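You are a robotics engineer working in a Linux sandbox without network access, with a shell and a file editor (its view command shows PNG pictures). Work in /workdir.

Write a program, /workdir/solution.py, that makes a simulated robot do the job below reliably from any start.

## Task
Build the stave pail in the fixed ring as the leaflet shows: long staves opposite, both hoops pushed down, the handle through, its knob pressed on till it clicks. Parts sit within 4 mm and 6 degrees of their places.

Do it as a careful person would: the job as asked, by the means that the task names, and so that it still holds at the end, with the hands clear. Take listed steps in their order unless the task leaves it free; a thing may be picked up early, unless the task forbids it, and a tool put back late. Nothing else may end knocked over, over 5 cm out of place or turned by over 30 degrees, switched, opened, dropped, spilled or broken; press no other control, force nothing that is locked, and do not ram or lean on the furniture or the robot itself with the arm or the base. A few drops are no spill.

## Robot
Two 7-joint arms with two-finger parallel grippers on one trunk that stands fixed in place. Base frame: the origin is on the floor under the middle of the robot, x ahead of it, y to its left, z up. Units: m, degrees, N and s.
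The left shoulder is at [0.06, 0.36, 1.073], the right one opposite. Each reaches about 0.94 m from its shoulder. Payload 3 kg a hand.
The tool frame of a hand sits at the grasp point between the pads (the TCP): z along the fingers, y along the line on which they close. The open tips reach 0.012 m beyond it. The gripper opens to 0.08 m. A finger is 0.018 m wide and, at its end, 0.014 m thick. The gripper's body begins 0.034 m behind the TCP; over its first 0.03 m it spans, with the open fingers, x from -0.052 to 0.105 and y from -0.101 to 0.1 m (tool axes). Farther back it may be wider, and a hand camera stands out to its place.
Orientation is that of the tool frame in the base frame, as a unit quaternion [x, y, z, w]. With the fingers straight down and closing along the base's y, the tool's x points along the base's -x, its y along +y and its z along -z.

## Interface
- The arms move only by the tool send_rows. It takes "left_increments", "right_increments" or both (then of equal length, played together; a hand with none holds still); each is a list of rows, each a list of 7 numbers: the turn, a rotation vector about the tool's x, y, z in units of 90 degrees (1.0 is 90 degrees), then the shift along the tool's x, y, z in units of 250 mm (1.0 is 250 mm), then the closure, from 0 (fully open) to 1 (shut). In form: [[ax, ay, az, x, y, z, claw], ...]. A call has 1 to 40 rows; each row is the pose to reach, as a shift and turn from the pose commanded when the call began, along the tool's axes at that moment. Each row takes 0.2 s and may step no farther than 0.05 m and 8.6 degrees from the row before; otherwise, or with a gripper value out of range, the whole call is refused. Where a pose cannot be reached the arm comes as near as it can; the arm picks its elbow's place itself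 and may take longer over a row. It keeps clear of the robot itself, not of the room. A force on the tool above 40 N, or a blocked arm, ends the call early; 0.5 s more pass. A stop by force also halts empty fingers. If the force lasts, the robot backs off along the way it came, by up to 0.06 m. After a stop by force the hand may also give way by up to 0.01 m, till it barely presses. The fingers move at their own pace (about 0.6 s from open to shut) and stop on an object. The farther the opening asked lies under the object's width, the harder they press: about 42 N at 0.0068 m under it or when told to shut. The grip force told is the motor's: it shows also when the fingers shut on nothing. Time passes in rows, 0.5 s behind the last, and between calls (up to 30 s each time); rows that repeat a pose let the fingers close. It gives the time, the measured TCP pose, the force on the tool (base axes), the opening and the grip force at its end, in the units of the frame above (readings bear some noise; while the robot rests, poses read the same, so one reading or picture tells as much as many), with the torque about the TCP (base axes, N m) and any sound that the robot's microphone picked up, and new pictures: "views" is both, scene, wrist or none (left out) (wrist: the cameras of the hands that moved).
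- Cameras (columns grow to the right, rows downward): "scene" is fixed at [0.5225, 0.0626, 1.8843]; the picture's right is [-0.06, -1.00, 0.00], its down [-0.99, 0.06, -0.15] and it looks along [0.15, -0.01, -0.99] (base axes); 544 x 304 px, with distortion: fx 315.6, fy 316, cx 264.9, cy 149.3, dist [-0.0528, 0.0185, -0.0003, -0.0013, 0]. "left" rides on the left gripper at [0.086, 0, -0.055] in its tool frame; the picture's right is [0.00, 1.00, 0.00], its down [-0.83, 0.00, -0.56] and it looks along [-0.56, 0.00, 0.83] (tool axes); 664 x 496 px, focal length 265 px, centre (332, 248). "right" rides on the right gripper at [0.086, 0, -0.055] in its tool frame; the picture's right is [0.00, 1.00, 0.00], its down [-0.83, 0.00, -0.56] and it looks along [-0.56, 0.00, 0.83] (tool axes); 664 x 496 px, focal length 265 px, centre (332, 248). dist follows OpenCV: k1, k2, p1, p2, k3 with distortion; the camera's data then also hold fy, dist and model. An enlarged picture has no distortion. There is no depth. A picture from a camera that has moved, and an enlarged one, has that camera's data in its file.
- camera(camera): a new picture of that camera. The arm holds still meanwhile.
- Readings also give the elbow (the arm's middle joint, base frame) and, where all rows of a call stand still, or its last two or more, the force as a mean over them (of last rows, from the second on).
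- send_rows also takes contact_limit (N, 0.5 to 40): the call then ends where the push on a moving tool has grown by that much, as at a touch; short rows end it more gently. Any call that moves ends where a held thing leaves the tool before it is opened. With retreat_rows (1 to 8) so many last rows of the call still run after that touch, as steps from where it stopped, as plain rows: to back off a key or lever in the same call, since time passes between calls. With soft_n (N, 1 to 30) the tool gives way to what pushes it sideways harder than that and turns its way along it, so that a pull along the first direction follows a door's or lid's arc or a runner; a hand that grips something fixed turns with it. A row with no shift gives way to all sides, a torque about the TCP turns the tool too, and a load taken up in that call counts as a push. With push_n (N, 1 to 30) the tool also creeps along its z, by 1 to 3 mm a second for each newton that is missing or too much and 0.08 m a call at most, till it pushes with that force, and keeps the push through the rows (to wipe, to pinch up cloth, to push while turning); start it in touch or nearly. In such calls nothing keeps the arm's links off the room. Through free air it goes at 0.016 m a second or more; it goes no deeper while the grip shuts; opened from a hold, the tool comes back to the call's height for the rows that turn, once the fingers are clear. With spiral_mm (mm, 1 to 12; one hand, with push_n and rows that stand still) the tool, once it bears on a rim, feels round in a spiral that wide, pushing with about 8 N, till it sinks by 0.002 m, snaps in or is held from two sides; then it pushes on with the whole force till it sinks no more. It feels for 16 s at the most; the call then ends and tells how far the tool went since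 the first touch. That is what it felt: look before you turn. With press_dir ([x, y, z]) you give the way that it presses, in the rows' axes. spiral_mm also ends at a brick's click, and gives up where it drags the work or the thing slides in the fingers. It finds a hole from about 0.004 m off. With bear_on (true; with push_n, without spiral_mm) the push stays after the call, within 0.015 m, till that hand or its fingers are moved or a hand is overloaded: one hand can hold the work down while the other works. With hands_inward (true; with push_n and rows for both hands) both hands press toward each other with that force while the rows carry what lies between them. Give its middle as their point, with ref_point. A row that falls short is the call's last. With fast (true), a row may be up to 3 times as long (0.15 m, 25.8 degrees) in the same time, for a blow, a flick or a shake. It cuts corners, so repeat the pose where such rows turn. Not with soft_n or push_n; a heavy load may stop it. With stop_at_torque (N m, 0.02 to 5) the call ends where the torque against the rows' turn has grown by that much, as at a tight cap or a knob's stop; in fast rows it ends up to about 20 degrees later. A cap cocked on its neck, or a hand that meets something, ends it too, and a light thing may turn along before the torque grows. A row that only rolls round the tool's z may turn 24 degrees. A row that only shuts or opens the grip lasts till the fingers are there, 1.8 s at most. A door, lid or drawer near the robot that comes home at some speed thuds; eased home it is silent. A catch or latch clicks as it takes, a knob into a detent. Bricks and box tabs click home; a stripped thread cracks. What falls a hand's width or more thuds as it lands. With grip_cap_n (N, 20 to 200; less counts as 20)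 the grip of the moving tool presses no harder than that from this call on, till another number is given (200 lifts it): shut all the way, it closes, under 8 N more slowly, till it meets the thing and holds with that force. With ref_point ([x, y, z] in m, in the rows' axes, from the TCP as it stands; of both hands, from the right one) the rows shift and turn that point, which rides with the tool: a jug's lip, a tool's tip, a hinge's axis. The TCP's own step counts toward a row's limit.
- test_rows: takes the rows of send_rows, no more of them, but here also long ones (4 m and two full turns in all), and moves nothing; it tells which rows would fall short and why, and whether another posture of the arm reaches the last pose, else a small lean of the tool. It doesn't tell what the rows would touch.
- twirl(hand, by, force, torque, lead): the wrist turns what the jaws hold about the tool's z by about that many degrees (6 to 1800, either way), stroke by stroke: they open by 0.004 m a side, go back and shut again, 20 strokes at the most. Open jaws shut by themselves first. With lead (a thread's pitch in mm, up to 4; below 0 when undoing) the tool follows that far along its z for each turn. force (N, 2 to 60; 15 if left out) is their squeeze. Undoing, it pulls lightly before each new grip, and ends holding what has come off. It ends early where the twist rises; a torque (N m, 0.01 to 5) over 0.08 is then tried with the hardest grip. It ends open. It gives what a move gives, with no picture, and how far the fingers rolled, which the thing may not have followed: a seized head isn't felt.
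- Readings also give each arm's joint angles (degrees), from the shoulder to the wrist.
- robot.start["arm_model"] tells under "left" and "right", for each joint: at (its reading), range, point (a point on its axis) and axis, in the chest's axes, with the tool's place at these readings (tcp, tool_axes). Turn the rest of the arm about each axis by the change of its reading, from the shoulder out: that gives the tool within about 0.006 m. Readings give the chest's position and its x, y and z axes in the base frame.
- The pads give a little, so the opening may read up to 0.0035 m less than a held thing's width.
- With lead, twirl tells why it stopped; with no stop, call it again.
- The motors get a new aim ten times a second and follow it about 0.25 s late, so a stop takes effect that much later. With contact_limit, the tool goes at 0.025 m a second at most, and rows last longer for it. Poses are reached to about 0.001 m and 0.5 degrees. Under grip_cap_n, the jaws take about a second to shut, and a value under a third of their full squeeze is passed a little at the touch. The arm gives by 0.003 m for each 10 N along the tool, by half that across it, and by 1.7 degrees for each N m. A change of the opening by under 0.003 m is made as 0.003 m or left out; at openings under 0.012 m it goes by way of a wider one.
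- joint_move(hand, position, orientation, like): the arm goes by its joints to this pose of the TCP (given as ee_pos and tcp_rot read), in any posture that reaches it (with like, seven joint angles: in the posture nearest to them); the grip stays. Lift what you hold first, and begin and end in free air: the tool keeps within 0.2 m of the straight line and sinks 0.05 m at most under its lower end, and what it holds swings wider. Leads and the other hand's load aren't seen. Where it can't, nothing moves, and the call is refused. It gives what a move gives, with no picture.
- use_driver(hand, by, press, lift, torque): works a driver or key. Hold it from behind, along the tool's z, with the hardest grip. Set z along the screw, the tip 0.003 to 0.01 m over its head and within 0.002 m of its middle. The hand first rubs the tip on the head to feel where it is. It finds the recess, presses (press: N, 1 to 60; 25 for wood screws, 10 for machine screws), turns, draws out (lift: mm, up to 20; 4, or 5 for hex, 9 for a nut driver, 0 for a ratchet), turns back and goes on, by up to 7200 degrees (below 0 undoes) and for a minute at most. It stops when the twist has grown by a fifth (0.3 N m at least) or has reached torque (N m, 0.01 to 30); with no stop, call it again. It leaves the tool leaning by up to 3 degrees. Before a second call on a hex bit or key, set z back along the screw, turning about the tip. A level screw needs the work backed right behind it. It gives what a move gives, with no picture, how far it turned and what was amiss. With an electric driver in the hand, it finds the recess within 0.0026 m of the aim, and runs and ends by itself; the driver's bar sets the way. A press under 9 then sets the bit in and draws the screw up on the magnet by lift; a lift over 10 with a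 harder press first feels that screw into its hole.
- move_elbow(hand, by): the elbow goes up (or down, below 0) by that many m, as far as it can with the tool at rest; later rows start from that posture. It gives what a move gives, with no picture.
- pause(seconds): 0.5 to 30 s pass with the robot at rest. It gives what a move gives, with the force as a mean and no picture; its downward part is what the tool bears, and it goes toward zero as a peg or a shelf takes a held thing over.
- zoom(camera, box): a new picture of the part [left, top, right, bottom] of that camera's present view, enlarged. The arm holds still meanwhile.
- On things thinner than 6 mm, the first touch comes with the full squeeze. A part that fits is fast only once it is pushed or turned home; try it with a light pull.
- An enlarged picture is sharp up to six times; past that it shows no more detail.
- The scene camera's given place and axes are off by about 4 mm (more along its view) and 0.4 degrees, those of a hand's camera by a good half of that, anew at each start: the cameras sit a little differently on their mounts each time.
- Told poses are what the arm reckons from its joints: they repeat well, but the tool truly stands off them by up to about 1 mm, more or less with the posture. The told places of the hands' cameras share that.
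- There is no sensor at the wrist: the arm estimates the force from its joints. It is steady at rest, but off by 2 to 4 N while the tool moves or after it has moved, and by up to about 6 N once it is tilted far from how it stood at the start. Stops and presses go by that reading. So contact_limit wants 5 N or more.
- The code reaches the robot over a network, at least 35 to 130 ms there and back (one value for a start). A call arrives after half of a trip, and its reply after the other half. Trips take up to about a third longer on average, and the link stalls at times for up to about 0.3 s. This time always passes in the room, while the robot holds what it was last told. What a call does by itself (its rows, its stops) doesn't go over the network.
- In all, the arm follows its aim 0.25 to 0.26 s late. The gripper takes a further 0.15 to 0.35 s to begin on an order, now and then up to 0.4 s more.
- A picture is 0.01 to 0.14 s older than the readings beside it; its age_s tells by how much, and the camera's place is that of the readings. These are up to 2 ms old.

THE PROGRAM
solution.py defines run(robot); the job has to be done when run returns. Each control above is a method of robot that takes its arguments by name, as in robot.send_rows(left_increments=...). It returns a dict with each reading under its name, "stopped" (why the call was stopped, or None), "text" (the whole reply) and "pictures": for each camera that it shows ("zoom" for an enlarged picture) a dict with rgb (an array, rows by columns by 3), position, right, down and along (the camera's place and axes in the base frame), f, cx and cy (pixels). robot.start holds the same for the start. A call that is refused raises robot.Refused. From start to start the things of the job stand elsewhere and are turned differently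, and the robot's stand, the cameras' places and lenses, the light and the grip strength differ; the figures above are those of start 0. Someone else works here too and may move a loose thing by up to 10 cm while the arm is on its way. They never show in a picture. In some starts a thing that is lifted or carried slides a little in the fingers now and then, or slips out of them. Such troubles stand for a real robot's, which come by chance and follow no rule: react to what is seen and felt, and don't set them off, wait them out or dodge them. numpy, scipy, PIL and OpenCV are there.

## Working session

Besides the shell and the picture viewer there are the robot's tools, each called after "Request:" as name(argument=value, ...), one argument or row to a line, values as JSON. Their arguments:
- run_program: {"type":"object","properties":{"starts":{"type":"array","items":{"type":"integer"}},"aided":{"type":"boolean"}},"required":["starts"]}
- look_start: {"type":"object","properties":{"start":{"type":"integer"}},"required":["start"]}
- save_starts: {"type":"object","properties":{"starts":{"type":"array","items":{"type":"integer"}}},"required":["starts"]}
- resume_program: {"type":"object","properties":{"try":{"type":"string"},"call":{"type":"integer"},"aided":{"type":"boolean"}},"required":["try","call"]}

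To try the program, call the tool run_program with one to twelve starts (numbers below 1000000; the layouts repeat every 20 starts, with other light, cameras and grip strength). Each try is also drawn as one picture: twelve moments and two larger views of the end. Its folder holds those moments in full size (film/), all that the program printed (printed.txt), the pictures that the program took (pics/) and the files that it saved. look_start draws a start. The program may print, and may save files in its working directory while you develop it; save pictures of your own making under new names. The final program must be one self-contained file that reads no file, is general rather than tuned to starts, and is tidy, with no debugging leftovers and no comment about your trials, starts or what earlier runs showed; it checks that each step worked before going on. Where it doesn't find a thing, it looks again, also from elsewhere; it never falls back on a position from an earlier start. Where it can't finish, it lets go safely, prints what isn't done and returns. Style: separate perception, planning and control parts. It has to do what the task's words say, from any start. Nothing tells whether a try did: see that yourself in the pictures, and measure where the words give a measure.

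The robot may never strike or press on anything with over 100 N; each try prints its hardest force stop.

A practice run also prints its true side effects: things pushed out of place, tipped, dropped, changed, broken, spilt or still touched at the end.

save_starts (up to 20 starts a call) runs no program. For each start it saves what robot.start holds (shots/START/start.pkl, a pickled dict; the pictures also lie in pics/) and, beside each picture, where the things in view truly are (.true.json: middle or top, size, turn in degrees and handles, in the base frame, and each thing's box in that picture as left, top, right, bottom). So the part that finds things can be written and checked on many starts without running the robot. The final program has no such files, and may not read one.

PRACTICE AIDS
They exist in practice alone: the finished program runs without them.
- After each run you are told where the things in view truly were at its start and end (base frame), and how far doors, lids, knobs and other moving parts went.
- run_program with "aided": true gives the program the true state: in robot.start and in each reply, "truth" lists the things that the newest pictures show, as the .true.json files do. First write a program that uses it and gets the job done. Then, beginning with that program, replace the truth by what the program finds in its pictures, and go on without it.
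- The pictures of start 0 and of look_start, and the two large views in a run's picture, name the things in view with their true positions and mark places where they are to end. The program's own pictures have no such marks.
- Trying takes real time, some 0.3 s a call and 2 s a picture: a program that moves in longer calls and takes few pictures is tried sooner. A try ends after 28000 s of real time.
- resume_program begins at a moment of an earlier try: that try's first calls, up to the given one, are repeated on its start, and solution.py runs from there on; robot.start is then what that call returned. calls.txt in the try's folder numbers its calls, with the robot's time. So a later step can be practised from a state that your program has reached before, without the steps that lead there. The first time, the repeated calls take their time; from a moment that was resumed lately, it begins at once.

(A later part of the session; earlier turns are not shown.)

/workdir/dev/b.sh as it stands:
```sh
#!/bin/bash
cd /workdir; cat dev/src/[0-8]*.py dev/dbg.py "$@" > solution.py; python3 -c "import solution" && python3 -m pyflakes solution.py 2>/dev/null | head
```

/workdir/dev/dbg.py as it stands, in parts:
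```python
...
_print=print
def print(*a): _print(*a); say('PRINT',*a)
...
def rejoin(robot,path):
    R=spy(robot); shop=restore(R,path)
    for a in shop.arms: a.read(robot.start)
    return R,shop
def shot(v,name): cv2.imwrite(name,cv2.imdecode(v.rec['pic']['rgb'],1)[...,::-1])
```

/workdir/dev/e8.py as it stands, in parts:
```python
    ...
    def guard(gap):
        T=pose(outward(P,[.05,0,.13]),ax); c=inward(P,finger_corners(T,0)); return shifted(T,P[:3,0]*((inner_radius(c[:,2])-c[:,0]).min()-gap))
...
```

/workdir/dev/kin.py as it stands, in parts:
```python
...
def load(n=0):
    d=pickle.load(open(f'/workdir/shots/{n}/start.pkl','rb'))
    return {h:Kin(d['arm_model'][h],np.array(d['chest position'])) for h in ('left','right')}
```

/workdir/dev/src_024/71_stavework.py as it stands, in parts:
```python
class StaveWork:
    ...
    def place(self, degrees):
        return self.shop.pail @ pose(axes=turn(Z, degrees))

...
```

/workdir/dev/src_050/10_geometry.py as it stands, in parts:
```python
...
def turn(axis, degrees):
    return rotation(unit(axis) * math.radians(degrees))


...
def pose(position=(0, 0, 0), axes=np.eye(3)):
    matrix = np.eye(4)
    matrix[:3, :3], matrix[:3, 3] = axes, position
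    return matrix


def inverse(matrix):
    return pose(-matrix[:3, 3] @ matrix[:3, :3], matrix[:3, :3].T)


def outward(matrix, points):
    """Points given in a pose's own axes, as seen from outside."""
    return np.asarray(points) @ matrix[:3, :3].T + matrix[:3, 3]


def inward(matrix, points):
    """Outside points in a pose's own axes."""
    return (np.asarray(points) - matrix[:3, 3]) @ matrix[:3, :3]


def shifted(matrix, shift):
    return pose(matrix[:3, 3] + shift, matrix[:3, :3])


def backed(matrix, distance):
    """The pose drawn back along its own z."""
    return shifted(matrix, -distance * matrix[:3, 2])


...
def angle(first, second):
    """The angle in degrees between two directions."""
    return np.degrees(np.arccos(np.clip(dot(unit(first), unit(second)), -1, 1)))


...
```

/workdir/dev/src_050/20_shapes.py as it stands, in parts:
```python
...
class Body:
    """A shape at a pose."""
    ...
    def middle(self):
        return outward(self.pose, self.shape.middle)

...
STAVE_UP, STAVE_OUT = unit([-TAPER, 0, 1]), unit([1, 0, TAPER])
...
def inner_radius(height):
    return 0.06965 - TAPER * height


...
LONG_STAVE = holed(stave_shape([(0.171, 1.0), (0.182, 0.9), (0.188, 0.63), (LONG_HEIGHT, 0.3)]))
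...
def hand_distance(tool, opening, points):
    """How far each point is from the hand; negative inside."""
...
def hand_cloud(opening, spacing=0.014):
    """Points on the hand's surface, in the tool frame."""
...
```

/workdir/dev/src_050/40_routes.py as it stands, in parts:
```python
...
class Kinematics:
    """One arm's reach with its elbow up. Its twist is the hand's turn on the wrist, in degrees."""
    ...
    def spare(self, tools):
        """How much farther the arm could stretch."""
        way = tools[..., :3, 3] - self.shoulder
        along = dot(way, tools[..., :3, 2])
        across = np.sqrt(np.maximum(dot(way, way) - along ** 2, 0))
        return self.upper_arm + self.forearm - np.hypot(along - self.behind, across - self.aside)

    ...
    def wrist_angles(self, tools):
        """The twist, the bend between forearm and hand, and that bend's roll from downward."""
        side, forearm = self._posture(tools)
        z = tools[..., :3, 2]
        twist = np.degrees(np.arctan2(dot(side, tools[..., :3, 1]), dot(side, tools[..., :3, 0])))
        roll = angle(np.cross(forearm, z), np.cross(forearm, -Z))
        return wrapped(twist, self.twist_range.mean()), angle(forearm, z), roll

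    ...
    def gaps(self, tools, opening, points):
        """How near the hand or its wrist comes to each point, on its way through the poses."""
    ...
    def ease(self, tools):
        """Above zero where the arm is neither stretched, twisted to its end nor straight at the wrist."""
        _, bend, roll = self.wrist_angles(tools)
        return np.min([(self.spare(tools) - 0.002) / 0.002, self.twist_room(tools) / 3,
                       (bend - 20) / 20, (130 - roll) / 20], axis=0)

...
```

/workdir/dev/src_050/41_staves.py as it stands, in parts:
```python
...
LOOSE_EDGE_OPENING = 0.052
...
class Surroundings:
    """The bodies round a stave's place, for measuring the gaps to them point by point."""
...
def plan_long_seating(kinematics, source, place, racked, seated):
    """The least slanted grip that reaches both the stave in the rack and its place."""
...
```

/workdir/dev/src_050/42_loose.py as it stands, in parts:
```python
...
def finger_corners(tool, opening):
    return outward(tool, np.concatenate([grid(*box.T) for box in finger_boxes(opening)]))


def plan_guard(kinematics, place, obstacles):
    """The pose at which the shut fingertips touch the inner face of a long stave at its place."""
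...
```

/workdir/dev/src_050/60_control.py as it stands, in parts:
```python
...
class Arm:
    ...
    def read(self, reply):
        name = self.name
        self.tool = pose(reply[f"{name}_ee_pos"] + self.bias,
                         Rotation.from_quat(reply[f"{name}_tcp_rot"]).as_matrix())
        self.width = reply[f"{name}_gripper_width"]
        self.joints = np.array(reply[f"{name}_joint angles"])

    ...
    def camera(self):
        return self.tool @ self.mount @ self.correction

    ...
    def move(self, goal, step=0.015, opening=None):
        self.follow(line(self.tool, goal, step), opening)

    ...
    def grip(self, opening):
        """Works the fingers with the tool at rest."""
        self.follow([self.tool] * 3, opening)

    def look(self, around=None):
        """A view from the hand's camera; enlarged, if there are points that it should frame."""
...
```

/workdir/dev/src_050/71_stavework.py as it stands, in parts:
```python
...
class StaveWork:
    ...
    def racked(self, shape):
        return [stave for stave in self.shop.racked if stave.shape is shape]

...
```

```bash
cd /workdir; sed -n 100,166p runs/051_start22/calls.txt | tr '\n' ';' | sed 's/ s send_rows//g'; python3 - <<'E'
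import pickle
L=pickle.load(open('runs/051_start22/log.pkl','rb'))
for e in L[-3:]: print([t for t in e['views'][-1]['truth'] if 'long' in t['name'] or 'bottom' in t['name']])
E
grep -il "slip" runs/*/printed.txt | tr '\n' ' '
```

```text
100 137.9 s zoom;101 145.3;102 146.3;103 147.3;104 148.3;105 148.3 s zoom;106 149.6;107 149.7 s zoom;108 150.8;109 151.8;110 152.8;111 155.8;112 167.2;113 170.6;114 171.6;115 172.6;116 173.6;117 175.3;118 176.3;119 177.2;120 178.2;121 179.4;122 180.6;123 182.3;124 183.8;125 185.1;126 191.3;127 192.7;128 194.3;129 195.7;130 199.1;131 200.1;132 201.1;133 202.1;134 206.1;135 207.1;136 208.1;137 209.1;138 209.1 s zoom;139 211.2;140 212.2;141 213.2;142 214.2;143 214.2 s zoom;144 221.2;145 223.4;146 224.3;147 225.4;148 226.4;149 226.5 s zoom;150 233.4;151 234.4;152 235.4;153 236.4;154 237.9 s joint_move;155 241.2;156 242.2;157 243.1;158 244.1;159 246.1;160 249.9;161 251.3;162 253.1;163 254.1;164 255.0;165 256.0;166 256.1 s zoom;[{'name': 'long stave', 'centre': [0.81, 0.12, 0.776], 'size': [0.024, 0.051, 0.19], 'yaw': -90.0, 'tilt': 86, 'foot_top_z': [0.757, 0.796]}, {'name': 'long stave', 'centre': [0.854, -0.097, 0.843], 'size': [0.024, 0.051, 0.19], 'yaw': -180.0, 'tilt': 0, 'foot_top_z': [0.748, 0.938]}, {'name': 'pail bottom', 'centre': [0.81, 0.102, 0.761], 'size': [0.15, 0.158, 0.012], 'yaw': -90.0, 'tilt': 0, 'foot_top_z': [0.755, 0.767]}]
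[{'name': 'long stave', 'centre': [0.81, 0.12, 0.776], 'size': [0.024, 0.051, 0.19], 'yaw': -90.0, 'tilt': 86, 'foot_top_z': [0.757, 0.796]}, {'name': 'long stave', 'centre': [0.854, -0.097, 0.843], 'size': [0.024, 0.051, 0.19], 'yaw': -180.0, 'tilt': 0, 'foot_top_z': [0.748, 0.938]}, {'name': 'pail bottom', 'centre': [0.81, 0.102, 0.761], 'size': [0.15, 0.158, 0.012], 'yaw': -90.0, 'tilt': 0, 'foot_top_z': [0.755, 0.767]}]
[{'name': 'long stave', 'centre': [0.81, 0.12, 0.776], 'size': [0.024, 0.051, 0.19], 'yaw': -90.0, 'tilt': 86, 'foot_top_z': [0.757, 0.796]}, {'name': 'long stave', 'centre': [0.854, -0.097, 0.843], 'size': [0.024, 0.051, 0.19], 'yaw': -180.0, 'tilt': 0, 'foot_top_z': [0.748, 0.938]}, {'name': 'pail bottom', 'centre': [0.81, 0.102, 0.761], 'size': [0.15, 0.158, 0.012], 'yaw': -90.0, 'tilt': 0, 'foot_top_z': [0.755, 0.767]}]
runs/051_start20/printed.txt runs/051_start31/printed.txt 
```

```bash
cd /workdir; cat > dev/m3.py <<'E'
def snap(R,tag):
    r=R.camera(camera='scene'); t=[t for t in r['truth'] if 'long' in t['name'] and t['centre'][1]>-0.05]
    _print(tag,[(x['centre'],x['tilt']) for x in t])
def run(robot):
    R,shop=rejoin(robot,'/workdir/runs/051_start22/state_0.pkl'); arm,guard=shop.right,shop.left
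    arm.opening=guard.opening=0; place=shop.pail@pose(axes=turn(Z,-90)); u=place[:3,0]
    np.set_printoptions(precision=1)
    def gap():
        c=inward(place,finger_corners(guard.tool,guard.width)); c=c[np.argmax(c[:,0]-inner_radius(c[:,2]))]
        return 'gap %.1f at %s'%((inner_radius(c[2])-c[0])*1e3,c*1e3)
    snap(R,'start '+gap()); touch=shifted(guard.tool,.002*u); aloof=shifted(touch,-.009*u)
    for o in (arm.width - 0.003, arm.width + 0.0005, LOOSE_EDGE_OPENING):
        arm.grip(o); snap(R,'open %.4f %.4f '%(o,arm.width)+gap())
    for d in (1,0,-1,-2,-4,-9):
        guard.move(shifted(touch,d/1000*u),.0004); snap(R,'%d '%d+gap())
    v=guard.look(); shot(v,'g.png'); v=arm.look(); shot(v,'a.png')
E
dev/b.sh dev/m3.py
```

```text
(no output)
```

Request:
resume_program(
  try="051_start22",
  call=121,
  aided=true,
)

```text
start 22: the program ran to its end; ended at 196 s after 21 calls; force stops 0; side effects: none; picture: runs/052_start22/film.png
truly, at the start (base frame, m): long stave middle [0.854, -0.263, 0.843], turned -180.0 degrees; short stave middle [0.785, -0.18, 0.81], turned -180.0 degrees; short stave middle [0.785, -0.097, 0.81], turned -180.0 degrees; short stave middle [0.717, -0.263, 0.81], turned -180.0 degrees; short stave middle [0.717, -0.18, 0.81], turned -180.0 degrees; long stave middle [0.854, -0.097, 0.843], turned -180.0 degrees; short stave middle [0.717, -0.097, 0.81], turned -180.0 degrees; short stave middle [0.649, -0.263, 0.81], turned -180.0 degrees; short stave middle [0.649, -0.18, 0.81], turned -180.0 degrees; short stave middle [0.649, -0.097, 0.81], turned -180.0 degrees; broad hoop middle [0.882, 0.308, 0.749], turned -89.0 degrees; narrow hoop middle [0.685, 0.489, 0.746], turned -94.0 degrees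; pail handle middle [0.644, 0.134, 0.758], turned 0.0 degrees; handle knob middle [0.639, -0.006, 0.75], turned -2.0 degrees; pail bottom middle [0.81, 0.1, 0.761], turned -90.0 degrees
truly, at the end (base frame, m): long stave middle [0.81, 0.029, 0.85], turned -90.0 degrees; short stave middle [0.785, -0.18, 0.81], turned -180.0 degrees; short stave middle [0.785, -0.097, 0.81], turned -180.0 degrees; short stave middle [0.717, -0.263, 0.81], turned -180.0 degrees; short stave middle [0.717, -0.18, 0.81], turned -180.0 degrees; short stave middle [0.717, -0.097, 0.81], turned -180.0 degrees; short stave middle [0.649, -0.263, 0.81], turned -180.0 degrees; short stave middle [0.649, -0.18, 0.81], turned -180.0 degrees; short stave middle [0.649, -0.097, 0.81], turned -180.0 degrees; broad hoop middle [0.882, 0.308, 0.749], turned -89.0 degrees; narrow hoop middle [0.685, 0.489, 0.746], turned -94.0 degrees; pail handle middle [0.644, 0.134, 0.758], turned 0.0 degrees; pail bottom middle [0.81, 0.1, 0.761], turned -90.0 degrees; leaflet middle [1.167, 0.087, 0.873], turned -95.0 degrees
start gap 2.1 at [ 60.2  -0.6 138.9] [([0.81, 0.028, 0.852], 0)]
open 0.0406 0.0436 gap 2.1 at [ 60.2  -0.6 138.9] [([0.81, 0.028, 0.852], 0)]
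open 0.0441 0.0445 gap 2.1 at [ 60.2  -0.6 138.9] [([0.81, 0.029, 0.85], 1)]
open 0.0520 0.0526 gap 2.1 at [ 60.2  -0.6 138.9] [([0.81, 0.029, 0.85], 0)]
1 gap -1.1 at [ 63.4  -0.7 139.2] [([0.81, 0.028, 0.85], 0)]
0 gap 0.3 at [ 62.   -0.2 138.9] [([0.81, 0.029, 0.85], 0)]
-1 gap 0.8 at [ 61.5  -0.8 138.8] [([0.81, 0.029, 0.85], 0)]
-2 gap 2.2 at [ 60.1  -0.3 139.7] [([0.81, 0.029, 0.85], 0)]
-4 gap 4.2 at [ 58.2  -0.8 138. ] [([0.81, 0.029, 0.85], 0)]
-9 gap 9.2 at [ 53.2  -0.1 139. ] [([0.81, 0.029, 0.85], 0)]
```

```bash
cd /workdir; cat > dev/m3.py <<'E'
def snap(R,tag):
    r=R.camera(camera='scene'); t=[t for t in r['truth'] if 'long' in t['name'] and t['centre'][1]>-0.05]
    _print(tag,[(x['centre'],x['tilt']) for x in t])
def run(robot):
    R,shop=rejoin(robot,'/workdir/runs/051_start22/state_0.pkl'); arm,guard=shop.right,shop.left
    arm.opening=LOOSE_EDGE_OPENING; guard.opening=0; place=shop.pail@pose(axes=turn(Z,-90)); u=place[:3,0]
    def gap():
        c=inward(place,finger_corners(guard.tool,guard.width)); c=c[np.argmax(c[:,0]-inner_radius(c[:,2]))]
        return 'gap %.1f at %s'%((inner_radius(c[2])-c[0])*1e3,c*1e3)
    snap(R,'start '+gap()); v=guard.look(); shot(v,'g.png'); v=arm.look(); shot(v,'a.png')
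    R.pause(seconds=3); snap(R,'later')
E
dev/b.sh dev/m3.py
```

```text
(no output)
```

Request:
resume_program(
  try="051_start22",
  call=126,
  aided=true,
)

```text
start 22: the program ran to its end; ended at 195 s after 5 calls; force stops 0; side effects: pail stave0 is still touched; picture: runs/053_start22/film.png
truly, at the start (base frame, m): long stave middle [0.854, -0.263, 0.843], turned -180.0 degrees; short stave middle [0.785, -0.18, 0.81], turned -180.0 degrees; short stave middle [0.785, -0.097, 0.81], turned -180.0 degrees; short stave middle [0.717, -0.263, 0.81], turned -180.0 degrees; short stave middle [0.717, -0.18, 0.81], turned -180.0 degrees; long stave middle [0.854, -0.097, 0.843], turned -180.0 degrees; short stave middle [0.717, -0.097, 0.81], turned -180.0 degrees; short stave middle [0.649, -0.263, 0.81], turned -180.0 degrees; short stave middle [0.649, -0.18, 0.81], turned -180.0 degrees; short stave middle [0.649, -0.097, 0.81], turned -180.0 degrees; broad hoop middle [0.882, 0.308, 0.749], turned -89.0 degrees; narrow hoop middle [0.685, 0.489, 0.746], turned -94.0 degrees; pail handle middle [0.644, 0.134, 0.758], turned 0.0 degrees; handle knob middle [0.639, -0.006, 0.75], turned -2.0 degrees; pail bottom middle [0.81, 0.1, 0.761], turned -90.0 degrees
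truly, at the end (base frame, m): long stave middle [0.81, 0.035, 0.85], turned -90.0 degrees; short stave middle [0.785, -0.18, 0.81], turned -180.0 degrees; short stave middle [0.785, -0.097, 0.81], turned -180.0 degrees; short stave middle [0.717, -0.263, 0.81], turned -180.0 degrees; short stave middle [0.717, -0.18, 0.81], turned -180.0 degrees; short stave middle [0.717, -0.097, 0.81], turned -180.0 degrees; short stave middle [0.649, -0.263, 0.81], turned -180.0 degrees; short stave middle [0.649, -0.18, 0.81], turned -180.0 degrees; short stave middle [0.649, -0.097, 0.81], turned -180.0 degrees; broad hoop middle [0.882, 0.308, 0.749], turned -89.0 degrees; narrow hoop middle [0.685, 0.489, 0.746], turned -94.0 degrees; pail handle middle [0.644, 0.134, 0.758], turned 0.0 degrees; pail bottom middle [0.81, 0.1, 0.761], turned -90.0 degrees; leaflet middle [1.167, 0.087, 0.873], turned -95.0 degrees
start gap 9.4 at [ 52.9   0.2 140.1] [([0.81, 0.035, 0.85], 4)]
later [([0.81, 0.035, 0.85], 4)]
```

```bash
cd /workdir; cat > dev/m3.py <<'E'
def snap(R):
    r=R.camera(camera='scene'); t=[t for t in r['truth'] if 'long' in t['name'] and t['centre'][1]>-0.05][0]; b=[t for t in r['truth'] if 'bottom' in t['name']]
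    return t['centre'][1],t['tilt'],b and b[0]['centre'][1]
def run(robot):
    R,shop=rejoin(robot,'/workdir/runs/051_start22/state_0.pkl'); arm,guard=shop.right,shop.left
    arm.opening=LOOSE_EDGE_OPENING; guard.opening=0; place=shop.pail@pose(axes=turn(Z,-90)); u=place[:3,0]
    touch=shifted(guard.tool,.0094*u); home=arm.tool
    for d,st in ((1,4),(2,4),(3.5,4),(5,4),(3.5,4),(3.5,8),(5,8),(2,4),(3.5,4),(5,4),(3.5,2),(7,4),(3.5,4),(3.5,4)):
        a=snap(R); guard.move(shifted(touch,d/1000*u),.001); b=snap(R)
        guard.move(shifted(touch,-.007*u),st/1e4); c=snap(R); _print(d,st,a,b,c)
        if c[1]<2:
            arm.grip(0); arm.move(shifted(home,-.005*u),.002); arm.grip(LOOSE_EDGE_OPENING); arm.move(home)
E
dev/b.sh dev/m3.py
```

```text
(no output)
```

Request:
resume_program(
  try="051_start22",
  call=126,
  aided=true,
)

```text
start 22: the program ran to its end; ended at 362 s after 103 calls; force stops 0; side effects: pail stave0 is still touched; picture: runs/054_start22/film.png
truly, at the start (base frame, m): long stave middle [0.854, -0.263, 0.843], turned -180.0 degrees; short stave middle [0.785, -0.18, 0.81], turned -180.0 degrees; short stave middle [0.785, -0.097, 0.81], turned -180.0 degrees; short stave middle [0.717, -0.263, 0.81], turned -180.0 degrees; short stave middle [0.717, -0.18, 0.81], turned -180.0 degrees; long stave middle [0.854, -0.097, 0.843], turned -180.0 degrees; short stave middle [0.717, -0.097, 0.81], turned -180.0 degrees; short stave middle [0.649, -0.263, 0.81], turned -180.0 degrees; short stave middle [0.649, -0.18, 0.81], turned -180.0 degrees; short stave middle [0.649, -0.097, 0.81], turned -180.0 degrees; broad hoop middle [0.882, 0.308, 0.749], turned -89.0 degrees; narrow hoop middle [0.685,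 0.489, 0.746], turned -94.0 degrees; pail handle middle [0.644, 0.134, 0.758], turned 0.0 degrees; handle knob middle [0.639, -0.006, 0.75], turned -2.0 degrees; pail bottom middle [0.81, 0.1, 0.761], turned -90.0 degrees
truly, at the end (base frame, m): long stave middle [0.816, 0.034, 0.85], turned -78.0 degrees; short stave middle [0.785, -0.18, 0.81], turned -180.0 degrees; short stave middle [0.785, -0.097, 0.81], turned -180.0 degrees; short stave middle [0.717, -0.263, 0.81], turned -180.0 degrees; short stave middle [0.717, -0.18, 0.81], turned -180.0 degrees; short stave middle [0.717, -0.097, 0.81], turned -180.0 degrees; short stave middle [0.649, -0.263, 0.81], turned -180.0 degrees; short stave middle [0.649, -0.18, 0.81], turned -180.0 degrees; short stave middle [0.649, -0.097, 0.81], turned -180.0 degrees; broad hoop middle [0.882, 0.308, 0.749], turned -89.0 degrees; narrow hoop middle [0.685, 0.489, 0.746], turned -94.0 degrees; pail handle middle [0.644, 0.134, 0.758], turned 0.0 degrees; pail bottom middle [0.81, 0.106, 0.761], turned -89.0 degrees; leaflet middle [1.167, 0.087, 0.873], turned -95.0 degrees
1 4 (0.035, 4, 0.1) (0.028, 0, 0.1) (0.033, 3, 0.1)
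2 4 (0.033, 3, 0.1) (0.027, 1, 0.1) (0.029, 0, 0.1)
3.5 4 (0.033, 1, 0.104) (0.027, 3, 0.104) (0.034, 1, 0.104)
5 4 (0.034, 0, 0.105) (0.027, 4, 0.105) (0.034, 0, 0.105)
3.5 4 (0.035, 0, 0.106) (0.028, 4, 0.106) (0.034, 0, 0.106)
3.5 8 (0.033, 0, 0.106) (0.028, 3, 0.106) (0.033, 0, 0.106)
5 8 (0.035, 0, 0.106) (0.027, 4, 0.106) (0.034, 0, 0.106)
2 4 (0.035, 2, 0.106) (0.028, 3, 0.106) (0.032, 0, 0.106)
3.5 4 (0.035, 1, 0.106) (0.028, 3, 0.106) (0.03, 2, 0.106)
5 4 (0.03, 2, 0.106) (0.027, 4, 0.106) (0.028, 3, 0.106)
3.5 2 (0.028, 3, 0.106) (0.028, 3, 0.106) (0.035, 2, 0.106)
7 4 (0.035, 2, 0.106) (0.025, 4, 0.106) (0.034, 1, 0.106)
3.5 4 (0.034, 2, 0.106) (0.028, 2, 0.106) (0.034, 2, 0.106)
3.5 4 (0.034, 2, 0.106) (0.027, 2, 0.106) (0.035, 3, 0.106)
```

```bash
cd /workdir; cat > dev/t2.py <<'E'
exec(open('/workdir/dev/lib.py').read())
np.set_printoptions(precision=3)
for n in (32,31,36):
    S=pickle.load(open(f'runs/051_start{n}/state_0.pkl','rb')); Ks=[]
    for a in S['arms']: K=Kinematics.__new__(Kinematics); K.__dict__=a[3]; Ks.append(K)
    L=pickle.load(open(f'runs/051_start{n}/log.pkl','rb')); H=[e for e in L if e['fn']=='refind_held' and e['args'][1][0]=='LONG_STAVE']
    P=S['pail']; first=Body(LONG_STAVE,P@pose(axes=turn(Z,-90))); place=P@pose(axes=turn(Z,90))
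    tool=place@inverse(H[-1]['out'])
    t=plan_guard(Ks[1],place,np.concatenate([outward(tool,hand_cloud(LOOSE_EDGE_OPENING)),first.cloud]))
    al=shifted(t,-.009*place[:3,0])
    print(n,t[:3,3],t[:3,2],t[:3,0],[round(Ks[1].gaps([backed(al,d)],0,first.cloud).min(),4) for d in (0,.03,.06,.09,.12,.15)])
E
python3 dev/t2.py; sed -n 160,194p runs/051_start32/calls.txt | tr '\n' ';' | sed 's/ s send_rows//g'; python3 - <<'E'
import pickle
L=pickle.load(open('/workdir/runs/051_start32/log.pkl','rb'))
for e in L:
    v=e['views'][-1]
    if 130<v['call']<200: print(v['call'],[(t['centre'],t['tilt']) for t in v['truth'] if 'long' in t['name'] or 'bottom' in t['name']])
E
```

```text
32 [0.814 0.141 0.934] [ 0.353  0.613 -0.707] [-0.353 -0.613 -0.707] [np.float64(0.0111), np.float64(0.0179), np.float64(0.0423), np.float64(0.0504), np.float64(0.2125), np.float64(0.241)]
31 [0.815 0.14  0.935] [ 0.352  0.613 -0.707] [-0.352 -0.613 -0.707] [np.float64(0.0111), np.float64(0.0179), np.float64(0.0423), np.float64(0.0504), np.float64(0.2125), np.float64(0.241)]
36 [0.815 0.139 0.935] [ 0.354  0.612 -0.707] [-0.354 -0.612 -0.707] [np.float64(0.0111), np.float64(0.0179), np.float64(0.0423), np.float64(0.0504), np.float64(0.2123), np.float64(0.2409)]
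160 255.7;161 255.8 s zoom;162 257.1;163 257.2 s zoom;164 258.4;165 259.4;166 260.5;167 263.5;168 268.8;169 273.1;170 274.1;171 275.2;172 276.2;173 277.7;174 278.7;175 279.7;176 280.7;177 281.9;178 283.1;179 284.9;180 286.5;181 287.9;182 293.5;183 294.9;184 296.5;185 297.9;186 302.2;187 303.2;188 304.2;189 305.2;190 309.1;191 310.1;192 311.1;193 312.1;194 312.2 s zoom;139 [([0.809, 0.028, 0.85], 0), ([0.854, -0.097, 0.843], 0), ([0.81, 0.1, 0.761], 0)]
150 [([0.809, 0.028, 0.85], 0), ([0.854, -0.097, 0.843], 0), ([0.81, 0.1, 0.761], 0)]
154 [([0.809, 0.028, 0.85], 0), ([0.854, -0.097, 0.903], 0), ([0.81, 0.1, 0.761], 0)]
161 [([0.809, 0.028, 0.85], 0), ([0.81, 0.174, 0.893], 0), ([0.81, 0.1, 0.761], 0)]
163 [([0.809, 0.028, 0.85], 0), ([0.809, 0.174, 0.882], 0), ([0.81, 0.1, 0.761], 0)]
194 [([0.809, 0.039, 0.85], 8), ([0.81, 0.172, 0.85], 0), ([0.81, 0.1, 0.761], 0)]
194 [([0.809, 0.039, 0.85], 8), ([0.81, 0.172, 0.85], 0), ([0.81, 0.1, 0.761], 0)]
199 [([0.809, 0.039, 0.85], 8), ([0.81, 0.172, 0.85], 0), ([0.81, 0.1, 0.761], 0)]
199 [([0.809, 0.039, 0.85], 8), ([0.81, 0.172, 0.85], 0), ([0.81, 0.1, 0.761], 0)]
```

```bash
cd /workdir; cat > dev/m3.py <<'E'
def run(robot):
    R,shop=rejoin(robot,'/workdir/runs/051_start32/state_0.pkl')
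    v=shop.right.look(); shot(v,'g.png'); v=shop.left.look(); shot(v,'a.png')
E
dev/b.sh dev/m3.py
cat > dev/t2.py <<'E'
exec(open('/workdir/dev/lib.py').read())
np.set_printoptions(precision=2)
n=32
S=pickle.load(open(f'runs/051_start{n}/state_0.pkl','rb')); Ks=[]
for a in S['arms']: K=Kinematics.__new__(Kinematics); K.__dict__=a[3]; Ks.append(K)
L=pickle.load(open(f'runs/051_start{n}/log.pkl','rb')); H=[e for e in L if e['fn']=='refind_held' and e['args'][1][0]=='LONG_STAVE']
P=S['pail']; first=Body(LONG_STAVE,P@pose(axes=turn(Z,-90))); place=P@pose(axes=turn(Z,90))
tool=place@inverse(H[-1]['out']); oh=outward(tool,hand_cloud(LOOSE_EDGE_OPENING)); K=Ks[1]; print(tool[:3,2],tool[:3,0])
tips = finger_corners(np.eye(4), 0.0); tips = tips[tips[:, 2] > 0]; stave = outward(place, LONG_STAVE.cloud); out=[]
for height, bearing, dip, roll in itertools.product((0.1,0.12,0.14,.16,0.178), range(-80, 81, 10), range(10, 61, 5), range(0, 360, 15)):
    axes = turn(Z, bearing) @ turn(Y, 90 + dip) @ turn(Z, roll); spot = np.array([inner_radius(height), 0, height])
    t = place @ pose(spot - max(tips @ axes.T, key=lambda tip: tip @ STAVE_OUT), axes); al=shifted(t,-.009*place[:3,0]); ts=np.array([t,al,backed(al,.03),backed(al,.06)])
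    if K.ease(ts).min()>.3 and K.spare(ts).min()>.006 and hand_distance(t,0,stave).min()>-.0005:
        far = stave[np.linalg.norm(stave - outward(place, spot), axis=1) > 0.04]
        g=[K.gaps(ts,0,o).min()*1e3 for o in (first.cloud,oh,far)]; out.append((min(g[0]/2,g[1],g[2]*1.5),height,bearing,dip,roll,np.array(g),K.wrist_angles(t)[:2],K.spare(t)))
for o in sorted(out,key=lambda o:-o[0])[:14]: print(*o[:6],np.array(o[6]),round(o[7],3))
E
python3 dev/t2.py
```

```text
[ 0.   -0.88 -0.48] [-0.   -0.48  0.88]
5.572508529295163 0.178 -30 45 0 [11.15 11.15 32.18] [52.69 31.86] 0.011
5.237949379111531 0.178 -30 50 120 [15.59  5.24 24.68] [-72.04  33.77] 0.015
5.0420789655056755 0.178 -30 55 120 [20.64  5.04 26.64] [-78.86  41.52] 0.006
4.5379823585106305 0.16 -30 50 120 [ 9.08  8.81 23.29] [-71.5   32.98] 0.013
4.3353596511058345 0.178 -30 50 15 [ 8.67 12.7  30.24] [31.3 37.1] 0.007
3.8495436924205477 0.16 -30 50 135 [14.41  3.85 23.01] [-86.41  32.27] 0.015
3.495187893883773 0.16 -40 55 120 [23.6   3.5  23.83] [-92.23  33.06] 0.012
3.3322075785306207 0.16 -30 45 0 [ 6.66  4.51 30.11] [53.07 31.28] 0.009
3.2943503422739866 0.178 -40 55 195 [ 6.59  5.95 29.7 ] [192.2   37.11] 0.007
3.294350342273986 0.178 -40 55 15 [ 6.59  8.02 29.7 ] [12.2  37.11] 0.007
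3.2822474290572807 0.178 -20 45 120 [ 6.56  9.47 25.51] [-55.12  39.46] 0.01
3.092539823295208 0.14 -30 50 135 [ 6.19  4.08 11.82] [-85.93  31.56] 0.013
2.9255242145074507 0.16 -30 55 135 [19.65  2.93 25.13] [-93.37  39.69] 0.007
2.292686073954325 0.178 -20 45 135 [ 7.23  2.29 24.07] [-69.47  38.54] 0.013
```

Request:
resume_program(
  try="051_start32",
  call=182,
  aided=true,
)

```text
start 32: the program ran to its end; ended at 294 s after 2 calls; force stops 0; side effects: none; picture: runs/055_start32/film.png
truly, at the start (base frame, m): long stave middle [0.854, -0.263, 0.843], turned -180.0 degrees; short stave middle [0.785, -0.18, 0.81], turned -180.0 degrees; short stave middle [0.785, -0.097, 0.81], turned -180.0 degrees; short stave middle [0.717, -0.263, 0.81], turned -180.0 degrees; short stave middle [0.717, -0.18, 0.81], turned -180.0 degrees; long stave middle [0.854, -0.097, 0.843], turned -180.0 degrees; short stave middle [0.717, -0.097, 0.81], turned -180.0 degrees; short stave middle [0.649, -0.263, 0.81], turned -180.0 degrees; short stave middle [0.649, -0.18, 0.81], turned -180.0 degrees; short stave middle [0.649, -0.097, 0.81], turned -180.0 degrees; broad hoop middle [0.895, 0.377, 0.749], turned -80.0 degrees; narrow hoop middle [0.683, 0.435, 0.746], turned -88.0 degrees; pail handle middle [0.644, 0.134, 0.758], turned 0.0 degrees; handle knob middle [0.636, 0.015, 0.75], turned 14.0 degrees; pail bottom middle [0.81, 0.1, 0.761], turned -90.0 degrees
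truly, at the end (base frame, m): long stave middle [0.809, 0.039, 0.85], turned -90.0 degrees; short stave middle [0.785, -0.18, 0.81], turned -180.0 degrees; short stave middle [0.717, -0.263, 0.81], turned -180.0 degrees; short stave middle [0.717, -0.18, 0.81], turned -180.0 degrees; long stave middle [0.81, 0.172, 0.85], turned 91.0 degrees; short stave middle [0.717, -0.097, 0.81], turned -180.0 degrees; short stave middle [0.649, -0.263, 0.81], turned -180.0 degrees; short stave middle [0.649, -0.18, 0.81], turned -180.0 degrees; short stave middle [0.649, -0.097, 0.81], turned -180.0 degrees; broad hoop middle [0.895, 0.377, 0.749], turned -80.0 degrees; narrow hoop middle [0.683, 0.435, 0.746], turned -88.0 degrees; pail handle middle [0.644, 0.134, 0.758], turned 0.0 degrees; handle knob middle [0.636, 0.015, 0.75], turned 14.0 degrees; pail bottom middle [0.81, 0.1, 0.761], turned -90.0 degrees; leaflet middle [1.114, 0.221, 0.873], turned -88.0 degrees
```

```bash
cd /workdir; python3 - <<'E'
import cv2,numpy as np,glob
d='runs/055_start32/'; f=sorted(glob.glob(d+'film/*'))[-1]
a=[cv2.imread(d+'g.png'),cv2.imread(d+'a.png')]; s=cv2.imread(f); print(s.shape)
s=cv2.resize(s,(1328,int(s.shape[0]*1328/s.shape[1])))
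cv2.imwrite('pics/m.png',np.vstack([np.hstack(a),s]))
E
```

```text
(400, 640, 3)
```

View /workdir/pics/m.png

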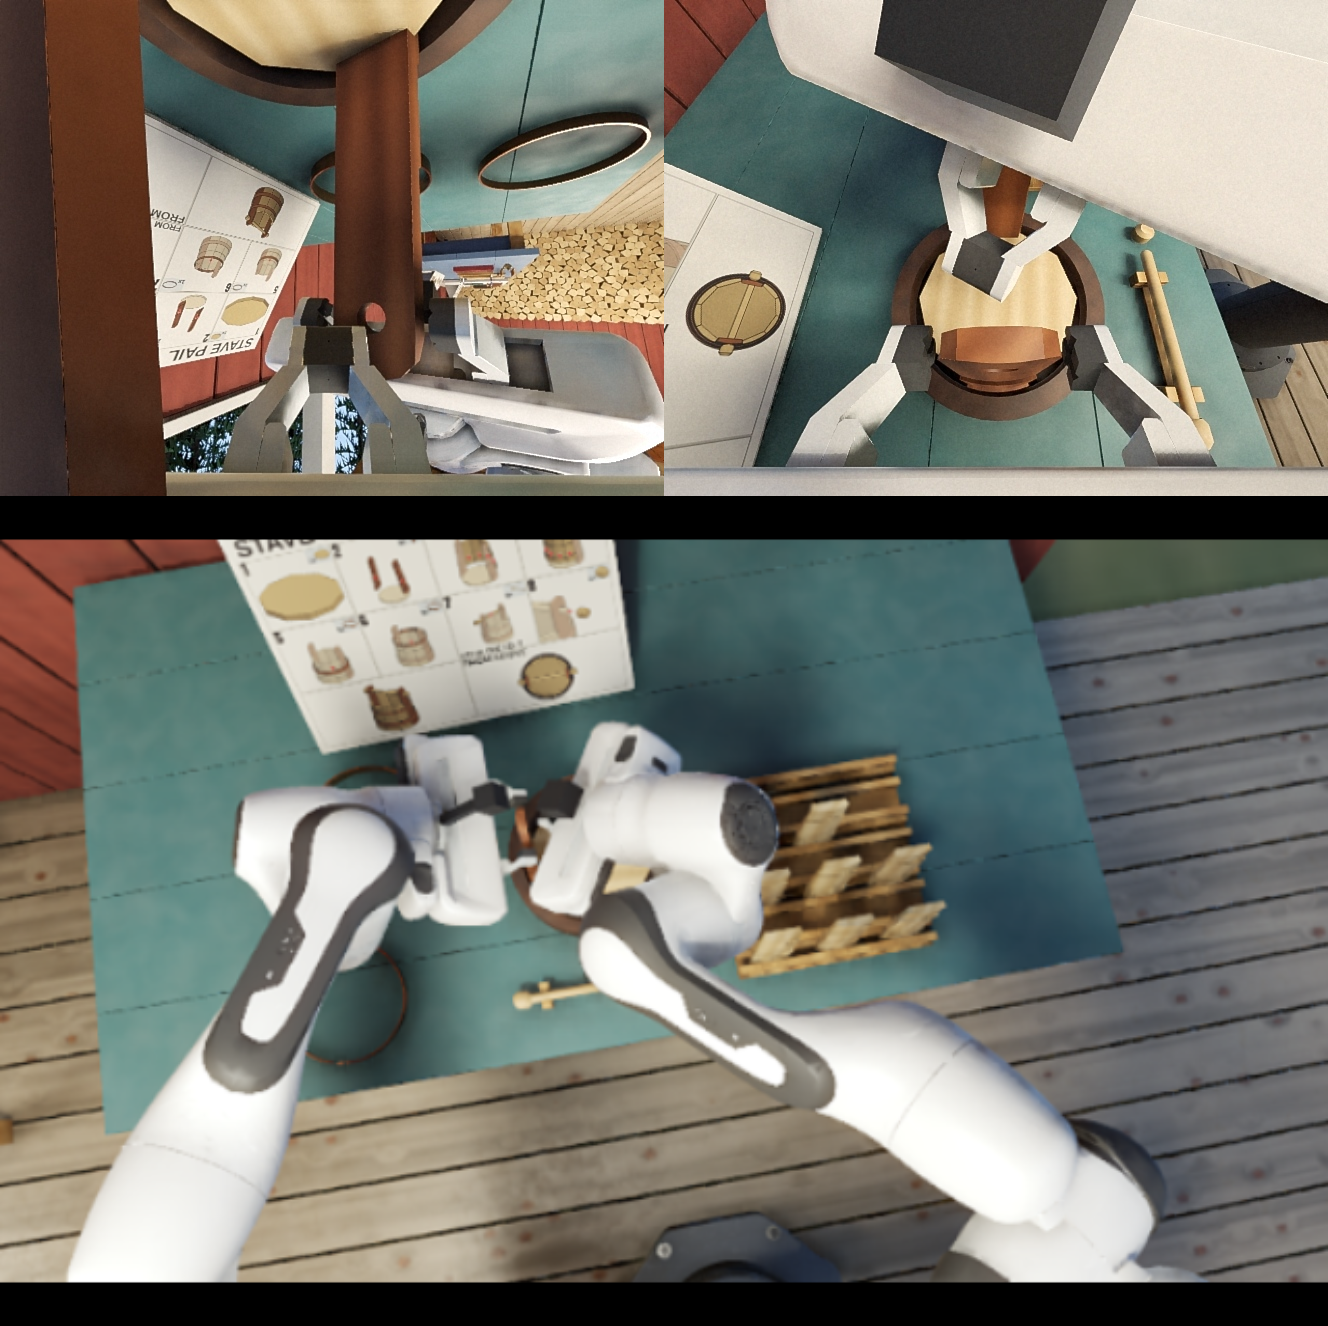

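```bash
cd /workdir; cat > dev/t2.py <<'E'
exec(open('/workdir/dev/lib.py').read())
np.set_printoptions(precision=2)
n=32
S=pickle.load(open(f'runs/051_start{n}/state_0.pkl','rb')); Ks=[]
for a in S['arms']: K=Kinematics.__new__(Kinematics); K.__dict__=a[3]; Ks.append(K)
G=globals(); racked=[Body(G[a],b) for a,b in S['racked']]; longs=sorted([b for b in racked if b.shape is LONG_STAVE],key=lambda b:-b.middle[1])
P=S['pail']; seated=[]
for deg,st,k in ((90,longs[0],0),(-90,longs[1],1)):
    place=P@pose(axes=turn(Z,deg)); racked.remove(st)
    pl=plan_long_seating(Ks[k],st.pose,place,Surroundings(racked,st.pose),Surroundings(seated,place)); tool=place@pl.grip
    print(deg,pl.cost,angle(pl.grip[:3,2],-Z),tool[:3,0])
    oh=outward(tool,hand_cloud(LOOSE_EDGE_OPENING)); K=Ks[1-k]; first=np.concatenate([np.ones((1,3))*5]+[b.cloud for b in seated+racked])
    tips = finger_corners(np.eye(4), 0.0); tips = tips[tips[:, 2] > 0]; stave = outward(place, LONG_STAVE.cloud); out=[]
    for height, bearing, dip, roll in itertools.product((0.14,0.178), range(-70, 71, 10), range(30, 61, 5), range(0, 360, 15)):
        axes = turn(Z, bearing) @ turn(Y, 90 + dip) @ turn(Z, roll); spot = np.array([inner_radius(height), 0, height])
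        t = place @ pose(spot - max(tips @ axes.T, key=lambda tip: tip @ STAVE_OUT), axes); al=shifted(t,-.009*place[:3,0]); ts=np.array([t,al,backed(al,.03),backed(al,.06)])
        if K.ease(ts).min()>.3 and K.spare(ts).min()>.006 and hand_distance(t,0,stave).min()>-.0005:
            far = stave[np.linalg.norm(stave - outward(place, spot), axis=1) > 0.04]
            g=[K.gaps(ts,0,o).min()*1e3 for o in (first,oh,far)]; out.append((min(g[0]/2,g[1],g[2]*1.5),height,bearing,dip,roll,np.array(g),K.wrist_angles(t)[:2],K.spare(t)))
    for o in sorted(out,key=lambda o:-o[0])[:6]: print(*o[:6],np.array(o[6]),round(o[7],3))
    seated.append(Body(LONG_STAVE,place))
E
python3 dev/t2.py
```

```text
90 0.013173548305163613 61.0 [ 0.   -0.48  0.87]
15.94923000779467 0.14 -20 45 135 [36.72 15.95 14.46] [-68.69  37.47] 0.009
15.949230007794666 0.14 -20 45 315 [36.72 15.95 14.46] [111.31  37.47] 0.009
15.718474334885565 0.14 -20 45 300 [36.09 17.08 10.48] [125.3   38.56] 0.006
13.35220724004839 0.14 -20 45 330 [38.3  13.35 19.54] [96.76 36.75] 0.011
13.352207240048386 0.14 -20 45 150 [38.3  13.35 19.59] [-83.24  36.75] 0.011
13.140005200395485 0.14 -20 45 120 [36.09 13.14 10.48] [-54.7   38.56] 0.006
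-90 0.028518410213072023 37.0 [ 0.  -0.8 -0.6]
6.786343600717972 0.178 -10 50 30 [ 15.18   6.79 203.91] [-130.83   71.28] 0.021
6.786343600717879 0.178 10 50 330 [ 15.18   6.79 194.76] [-60.71  51.14] 0.055
6.785426900336076 0.178 -10 50 210 [ 13.57   6.79 203.91] [49.17 71.28] 0.021
6.785426900336054 0.178 10 50 150 [ 13.57   6.79 194.76] [119.29  51.14] 0.055
6.064447638307976 0.178 20 45 345 [12.13  6.84 30.98] [-75.69  41.08] 0.078
5.9142684569926 0.178 20 45 195 [11.83  7.08 36.69] [75.74 41.78] 0.071
```

```bash
cd /workdir; sed -i 's/itertools.product((0.14,0.178), range(-70, 71, 10), range(30, 61, 5), range(0, 360, 15))/itertools.product((0.08,0.11,0.14,0.178), range(-80, 81, 10), range(10, 71, 5), range(0, 360, 15))/; s/\[:6\]: print/[:12]: print/' dev/t2.py; python3 dev/t2.py
```

```text
90 0.013173548305163613 61.0 [ 0.   -0.48  0.87]
16.909094814932935 0.14 -30 20 285 [33.82 19.67 14.54] [170.67  27.08] 0.023
16.90909481493293 0.14 -30 20 105 [33.82 19.67 14.54] [-9.33 27.08] 0.023
16.51057521216232 0.14 -30 20 120 [33.02 17.19 12.4 ] [-21.91  26.89] 0.025
16.509646139984167 0.14 -30 20 90 [33.02 17.09 20.39] [ 1.56 27.34] 0.021
16.509646139984167 0.14 -30 20 270 [33.02 17.09 20.39] [181.56  27.34] 0.021
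16.15646423049452 0.14 -30 20 300 [32.31 20.77 12.4 ] [158.09  26.89] 0.025
15.94923000779467 0.14 -20 45 135 [36.72 15.95 14.46] [-68.69  37.47] 0.009
15.949230007794666 0.14 -20 45 315 [36.72 15.95 14.46] [111.31  37.47] 0.009
15.718474334885565 0.14 -20 45 300 [36.09 17.08 10.48] [125.3   38.56] 0.006
15.317161482251603 0.14 -30 15 0 [30.63 15.67 23.65] [105.53  29.88] 0.018
15.317161482251603 0.14 -30 15 180 [30.63 15.67 23.65] [-74.47  29.88] 0.018
15.181804083935692 0.11 -30 20 150 [30.36 15.9  22.74] [-57.23  26.44] 0.01
-90 0.028518410213072023 37.0 [ 0.  -0.8 -0.6]
6.786343600717972 0.178 -10 50 30 [ 15.18   6.79 203.91] [-130.83   71.28] 0.021
6.786343600717879 0.178 10 50 330 [ 15.18   6.79 194.76] [-60.71  51.14] 0.055
6.785426900336076 0.178 -10 50 210 [ 13.57   6.79 203.91] [49.17 71.28] 0.021
6.785426900336054 0.178 10 50 150 [ 13.57   6.79 194.76] [119.29  51.14] 0.055
6.064447638307976 0.178 20 45 345 [12.13  6.84 30.98] [-75.69  41.08] 0.078
5.9142684569926 0.178 20 45 195 [11.83  7.08 36.69] [75.74 41.78] 0.071
5.745225817512185 0.178 30 45 195 [11.49  6.78 35.42] [82.49 31.58] 0.089
5.724137376339731 0.178 30 40 210 [11.45  8.32 37.62] [60.4  31.75] 0.093
5.0178623839476355 0.178 20 50 180 [12.13  5.02 34.73] [96.53 42.05] 0.068
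4.912742116570219 0.178 20 45 165 [ 9.83  6.84 30.98] [104.31  41.08] 0.078
4.809652431211356 0.178 -10 50 180 [ 14.29   4.81 206.17] [78.56 70.02] 0.027
4.809652431211342 0.178 10 50 180 [ 14.29   4.81 193.46] [90.67 52.25] 0.047
```

Request:
resume_program(
  try="051_start32",
  call=177,
  aided=true,
)

```text
start 32: the program ran to its end; ended at 282 s after 2 calls; force stops 0; side effects: pail stave5 is still touched; picture: runs/056_start32/film.png
truly, at the start (base frame, m): long stave middle [0.854, -0.263, 0.843], turned -180.0 degrees; short stave middle [0.785, -0.18, 0.81], turned -180.0 degrees; short stave middle [0.785, -0.097, 0.81], turned -180.0 degrees; short stave middle [0.717, -0.263, 0.81], turned -180.0 degrees; short stave middle [0.717, -0.18, 0.81], turned -180.0 degrees; long stave middle [0.854, -0.097, 0.843], turned -180.0 degrees; short stave middle [0.717, -0.097, 0.81], turned -180.0 degrees; short stave middle [0.649, -0.263, 0.81], turned -180.0 degrees; short stave middle [0.649, -0.18, 0.81], turned -180.0 degrees; short stave middle [0.649, -0.097, 0.81], turned -180.0 degrees; broad hoop middle [0.895, 0.377, 0.749], turned -80.0 degrees; narrow hoop middle [0.683, 0.435, 0.746], turned -88.0 degrees; pail handle middle [0.644, 0.134, 0.758], turned 0.0 degrees; handle knob middle [0.636, 0.015, 0.75], turned 14.0 degrees; pail bottom middle [0.81, 0.1, 0.761], turned -90.0 degrees
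truly, at the end (base frame, m): long stave middle [0.809, 0.039, 0.85], turned -90.0 degrees; short stave middle [0.785, -0.18, 0.81], turned -180.0 degrees; short stave middle [0.785, -0.097, 0.81], turned -180.0 degrees; short stave middle [0.717, -0.263, 0.81], turned -180.0 degrees; short stave middle [0.717, -0.18, 0.81], turned -180.0 degrees; long stave middle [0.81, 0.173, 0.85], turned 90.0 degrees; short stave middle [0.717, -0.097, 0.81], turned -180.0 degrees; short stave middle [0.649, -0.263, 0.81], turned -180.0 degrees; short stave middle [0.649, -0.18, 0.81], turned -180.0 degrees; short stave middle [0.649, -0.097, 0.81], turned -180.0 degrees; broad hoop middle [0.895, 0.377, 0.749], turned -80.0 degrees; narrow hoop middle [0.683, 0.435, 0.746], turned -88.0 degrees; pail handle middle [0.644, 0.134, 0.758], turned 0.0 degrees; pail bottom middle [0.81, 0.1, 0.761], turned -90.0 degrees; leaflet middle [1.114, 0.221, 0.873], turned -88.0 degrees
```

Request:
resume_program(
  try="051_start32",
  call=167,
  aided=true,
)

```text
start 32: the program ran to its end; ended at 264 s after 2 calls; force stops 0; side effects: pail stave5 is still touched; picture: runs/057_start32/film.png
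truly, at the start (base frame, m): long stave middle [0.854, -0.263, 0.843], turned -180.0 degrees; short stave middle [0.785, -0.18, 0.81], turned -180.0 degrees; short stave middle [0.785, -0.097, 0.81], turned -180.0 degrees; short stave middle [0.717, -0.263, 0.81], turned -180.0 degrees; short stave middle [0.717, -0.18, 0.81], turned -180.0 degrees; long stave middle [0.854, -0.097, 0.843], turned -180.0 degrees; short stave middle [0.717, -0.097, 0.81], turned -180.0 degrees; short stave middle [0.649, -0.263, 0.81], turned -180.0 degrees; short stave middle [0.649, -0.18, 0.81], turned -180.0 degrees; short stave middle [0.649, -0.097, 0.81], turned -180.0 degrees; broad hoop middle [0.895, 0.377, 0.749], turned -80.0 degrees; narrow hoop middle [0.683, 0.435, 0.746], turned -88.0 degrees; pail handle middle [0.644, 0.134, 0.758], turned 0.0 degrees; handle knob middle [0.636, 0.015, 0.75], turned 14.0 degrees; pail bottom middle [0.81, 0.1, 0.761], turned -90.0 degrees
truly, at the end (base frame, m): long stave middle [0.809, 0.028, 0.85], turned -90.0 degrees; short stave middle [0.785, -0.18, 0.81], turned -180.0 degrees; short stave middle [0.785, -0.097, 0.81], turned -180.0 degrees; short stave middle [0.717, -0.263, 0.81], turned -180.0 degrees; short stave middle [0.717, -0.18, 0.81], turned -180.0 degrees; long stave middle [0.81, 0.172, 0.851], turned 90.0 degrees; short stave middle [0.717, -0.097, 0.81], turned -180.0 degrees; short stave middle [0.649, -0.263, 0.81], turned -180.0 degrees; short stave middle [0.649, -0.18, 0.81], turned -180.0 degrees; short stave middle [0.649, -0.097, 0.81], turned -180.0 degrees; broad hoop middle [0.895, 0.377, 0.749], turned -80.0 degrees; narrow hoop middle [0.683, 0.435, 0.746], turned -88.0 degrees; pail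 handle middle [0.644, 0.134, 0.758], turned 0.0 degrees; handle knob middle [0.636, 0.015, 0.75], turned 14.0 degrees; pail bottom middle [0.81, 0.1, 0.761], turned -90.0 degrees; leaflet middle [1.114, 0.221, 0.873], turned -88.0 degrees
```

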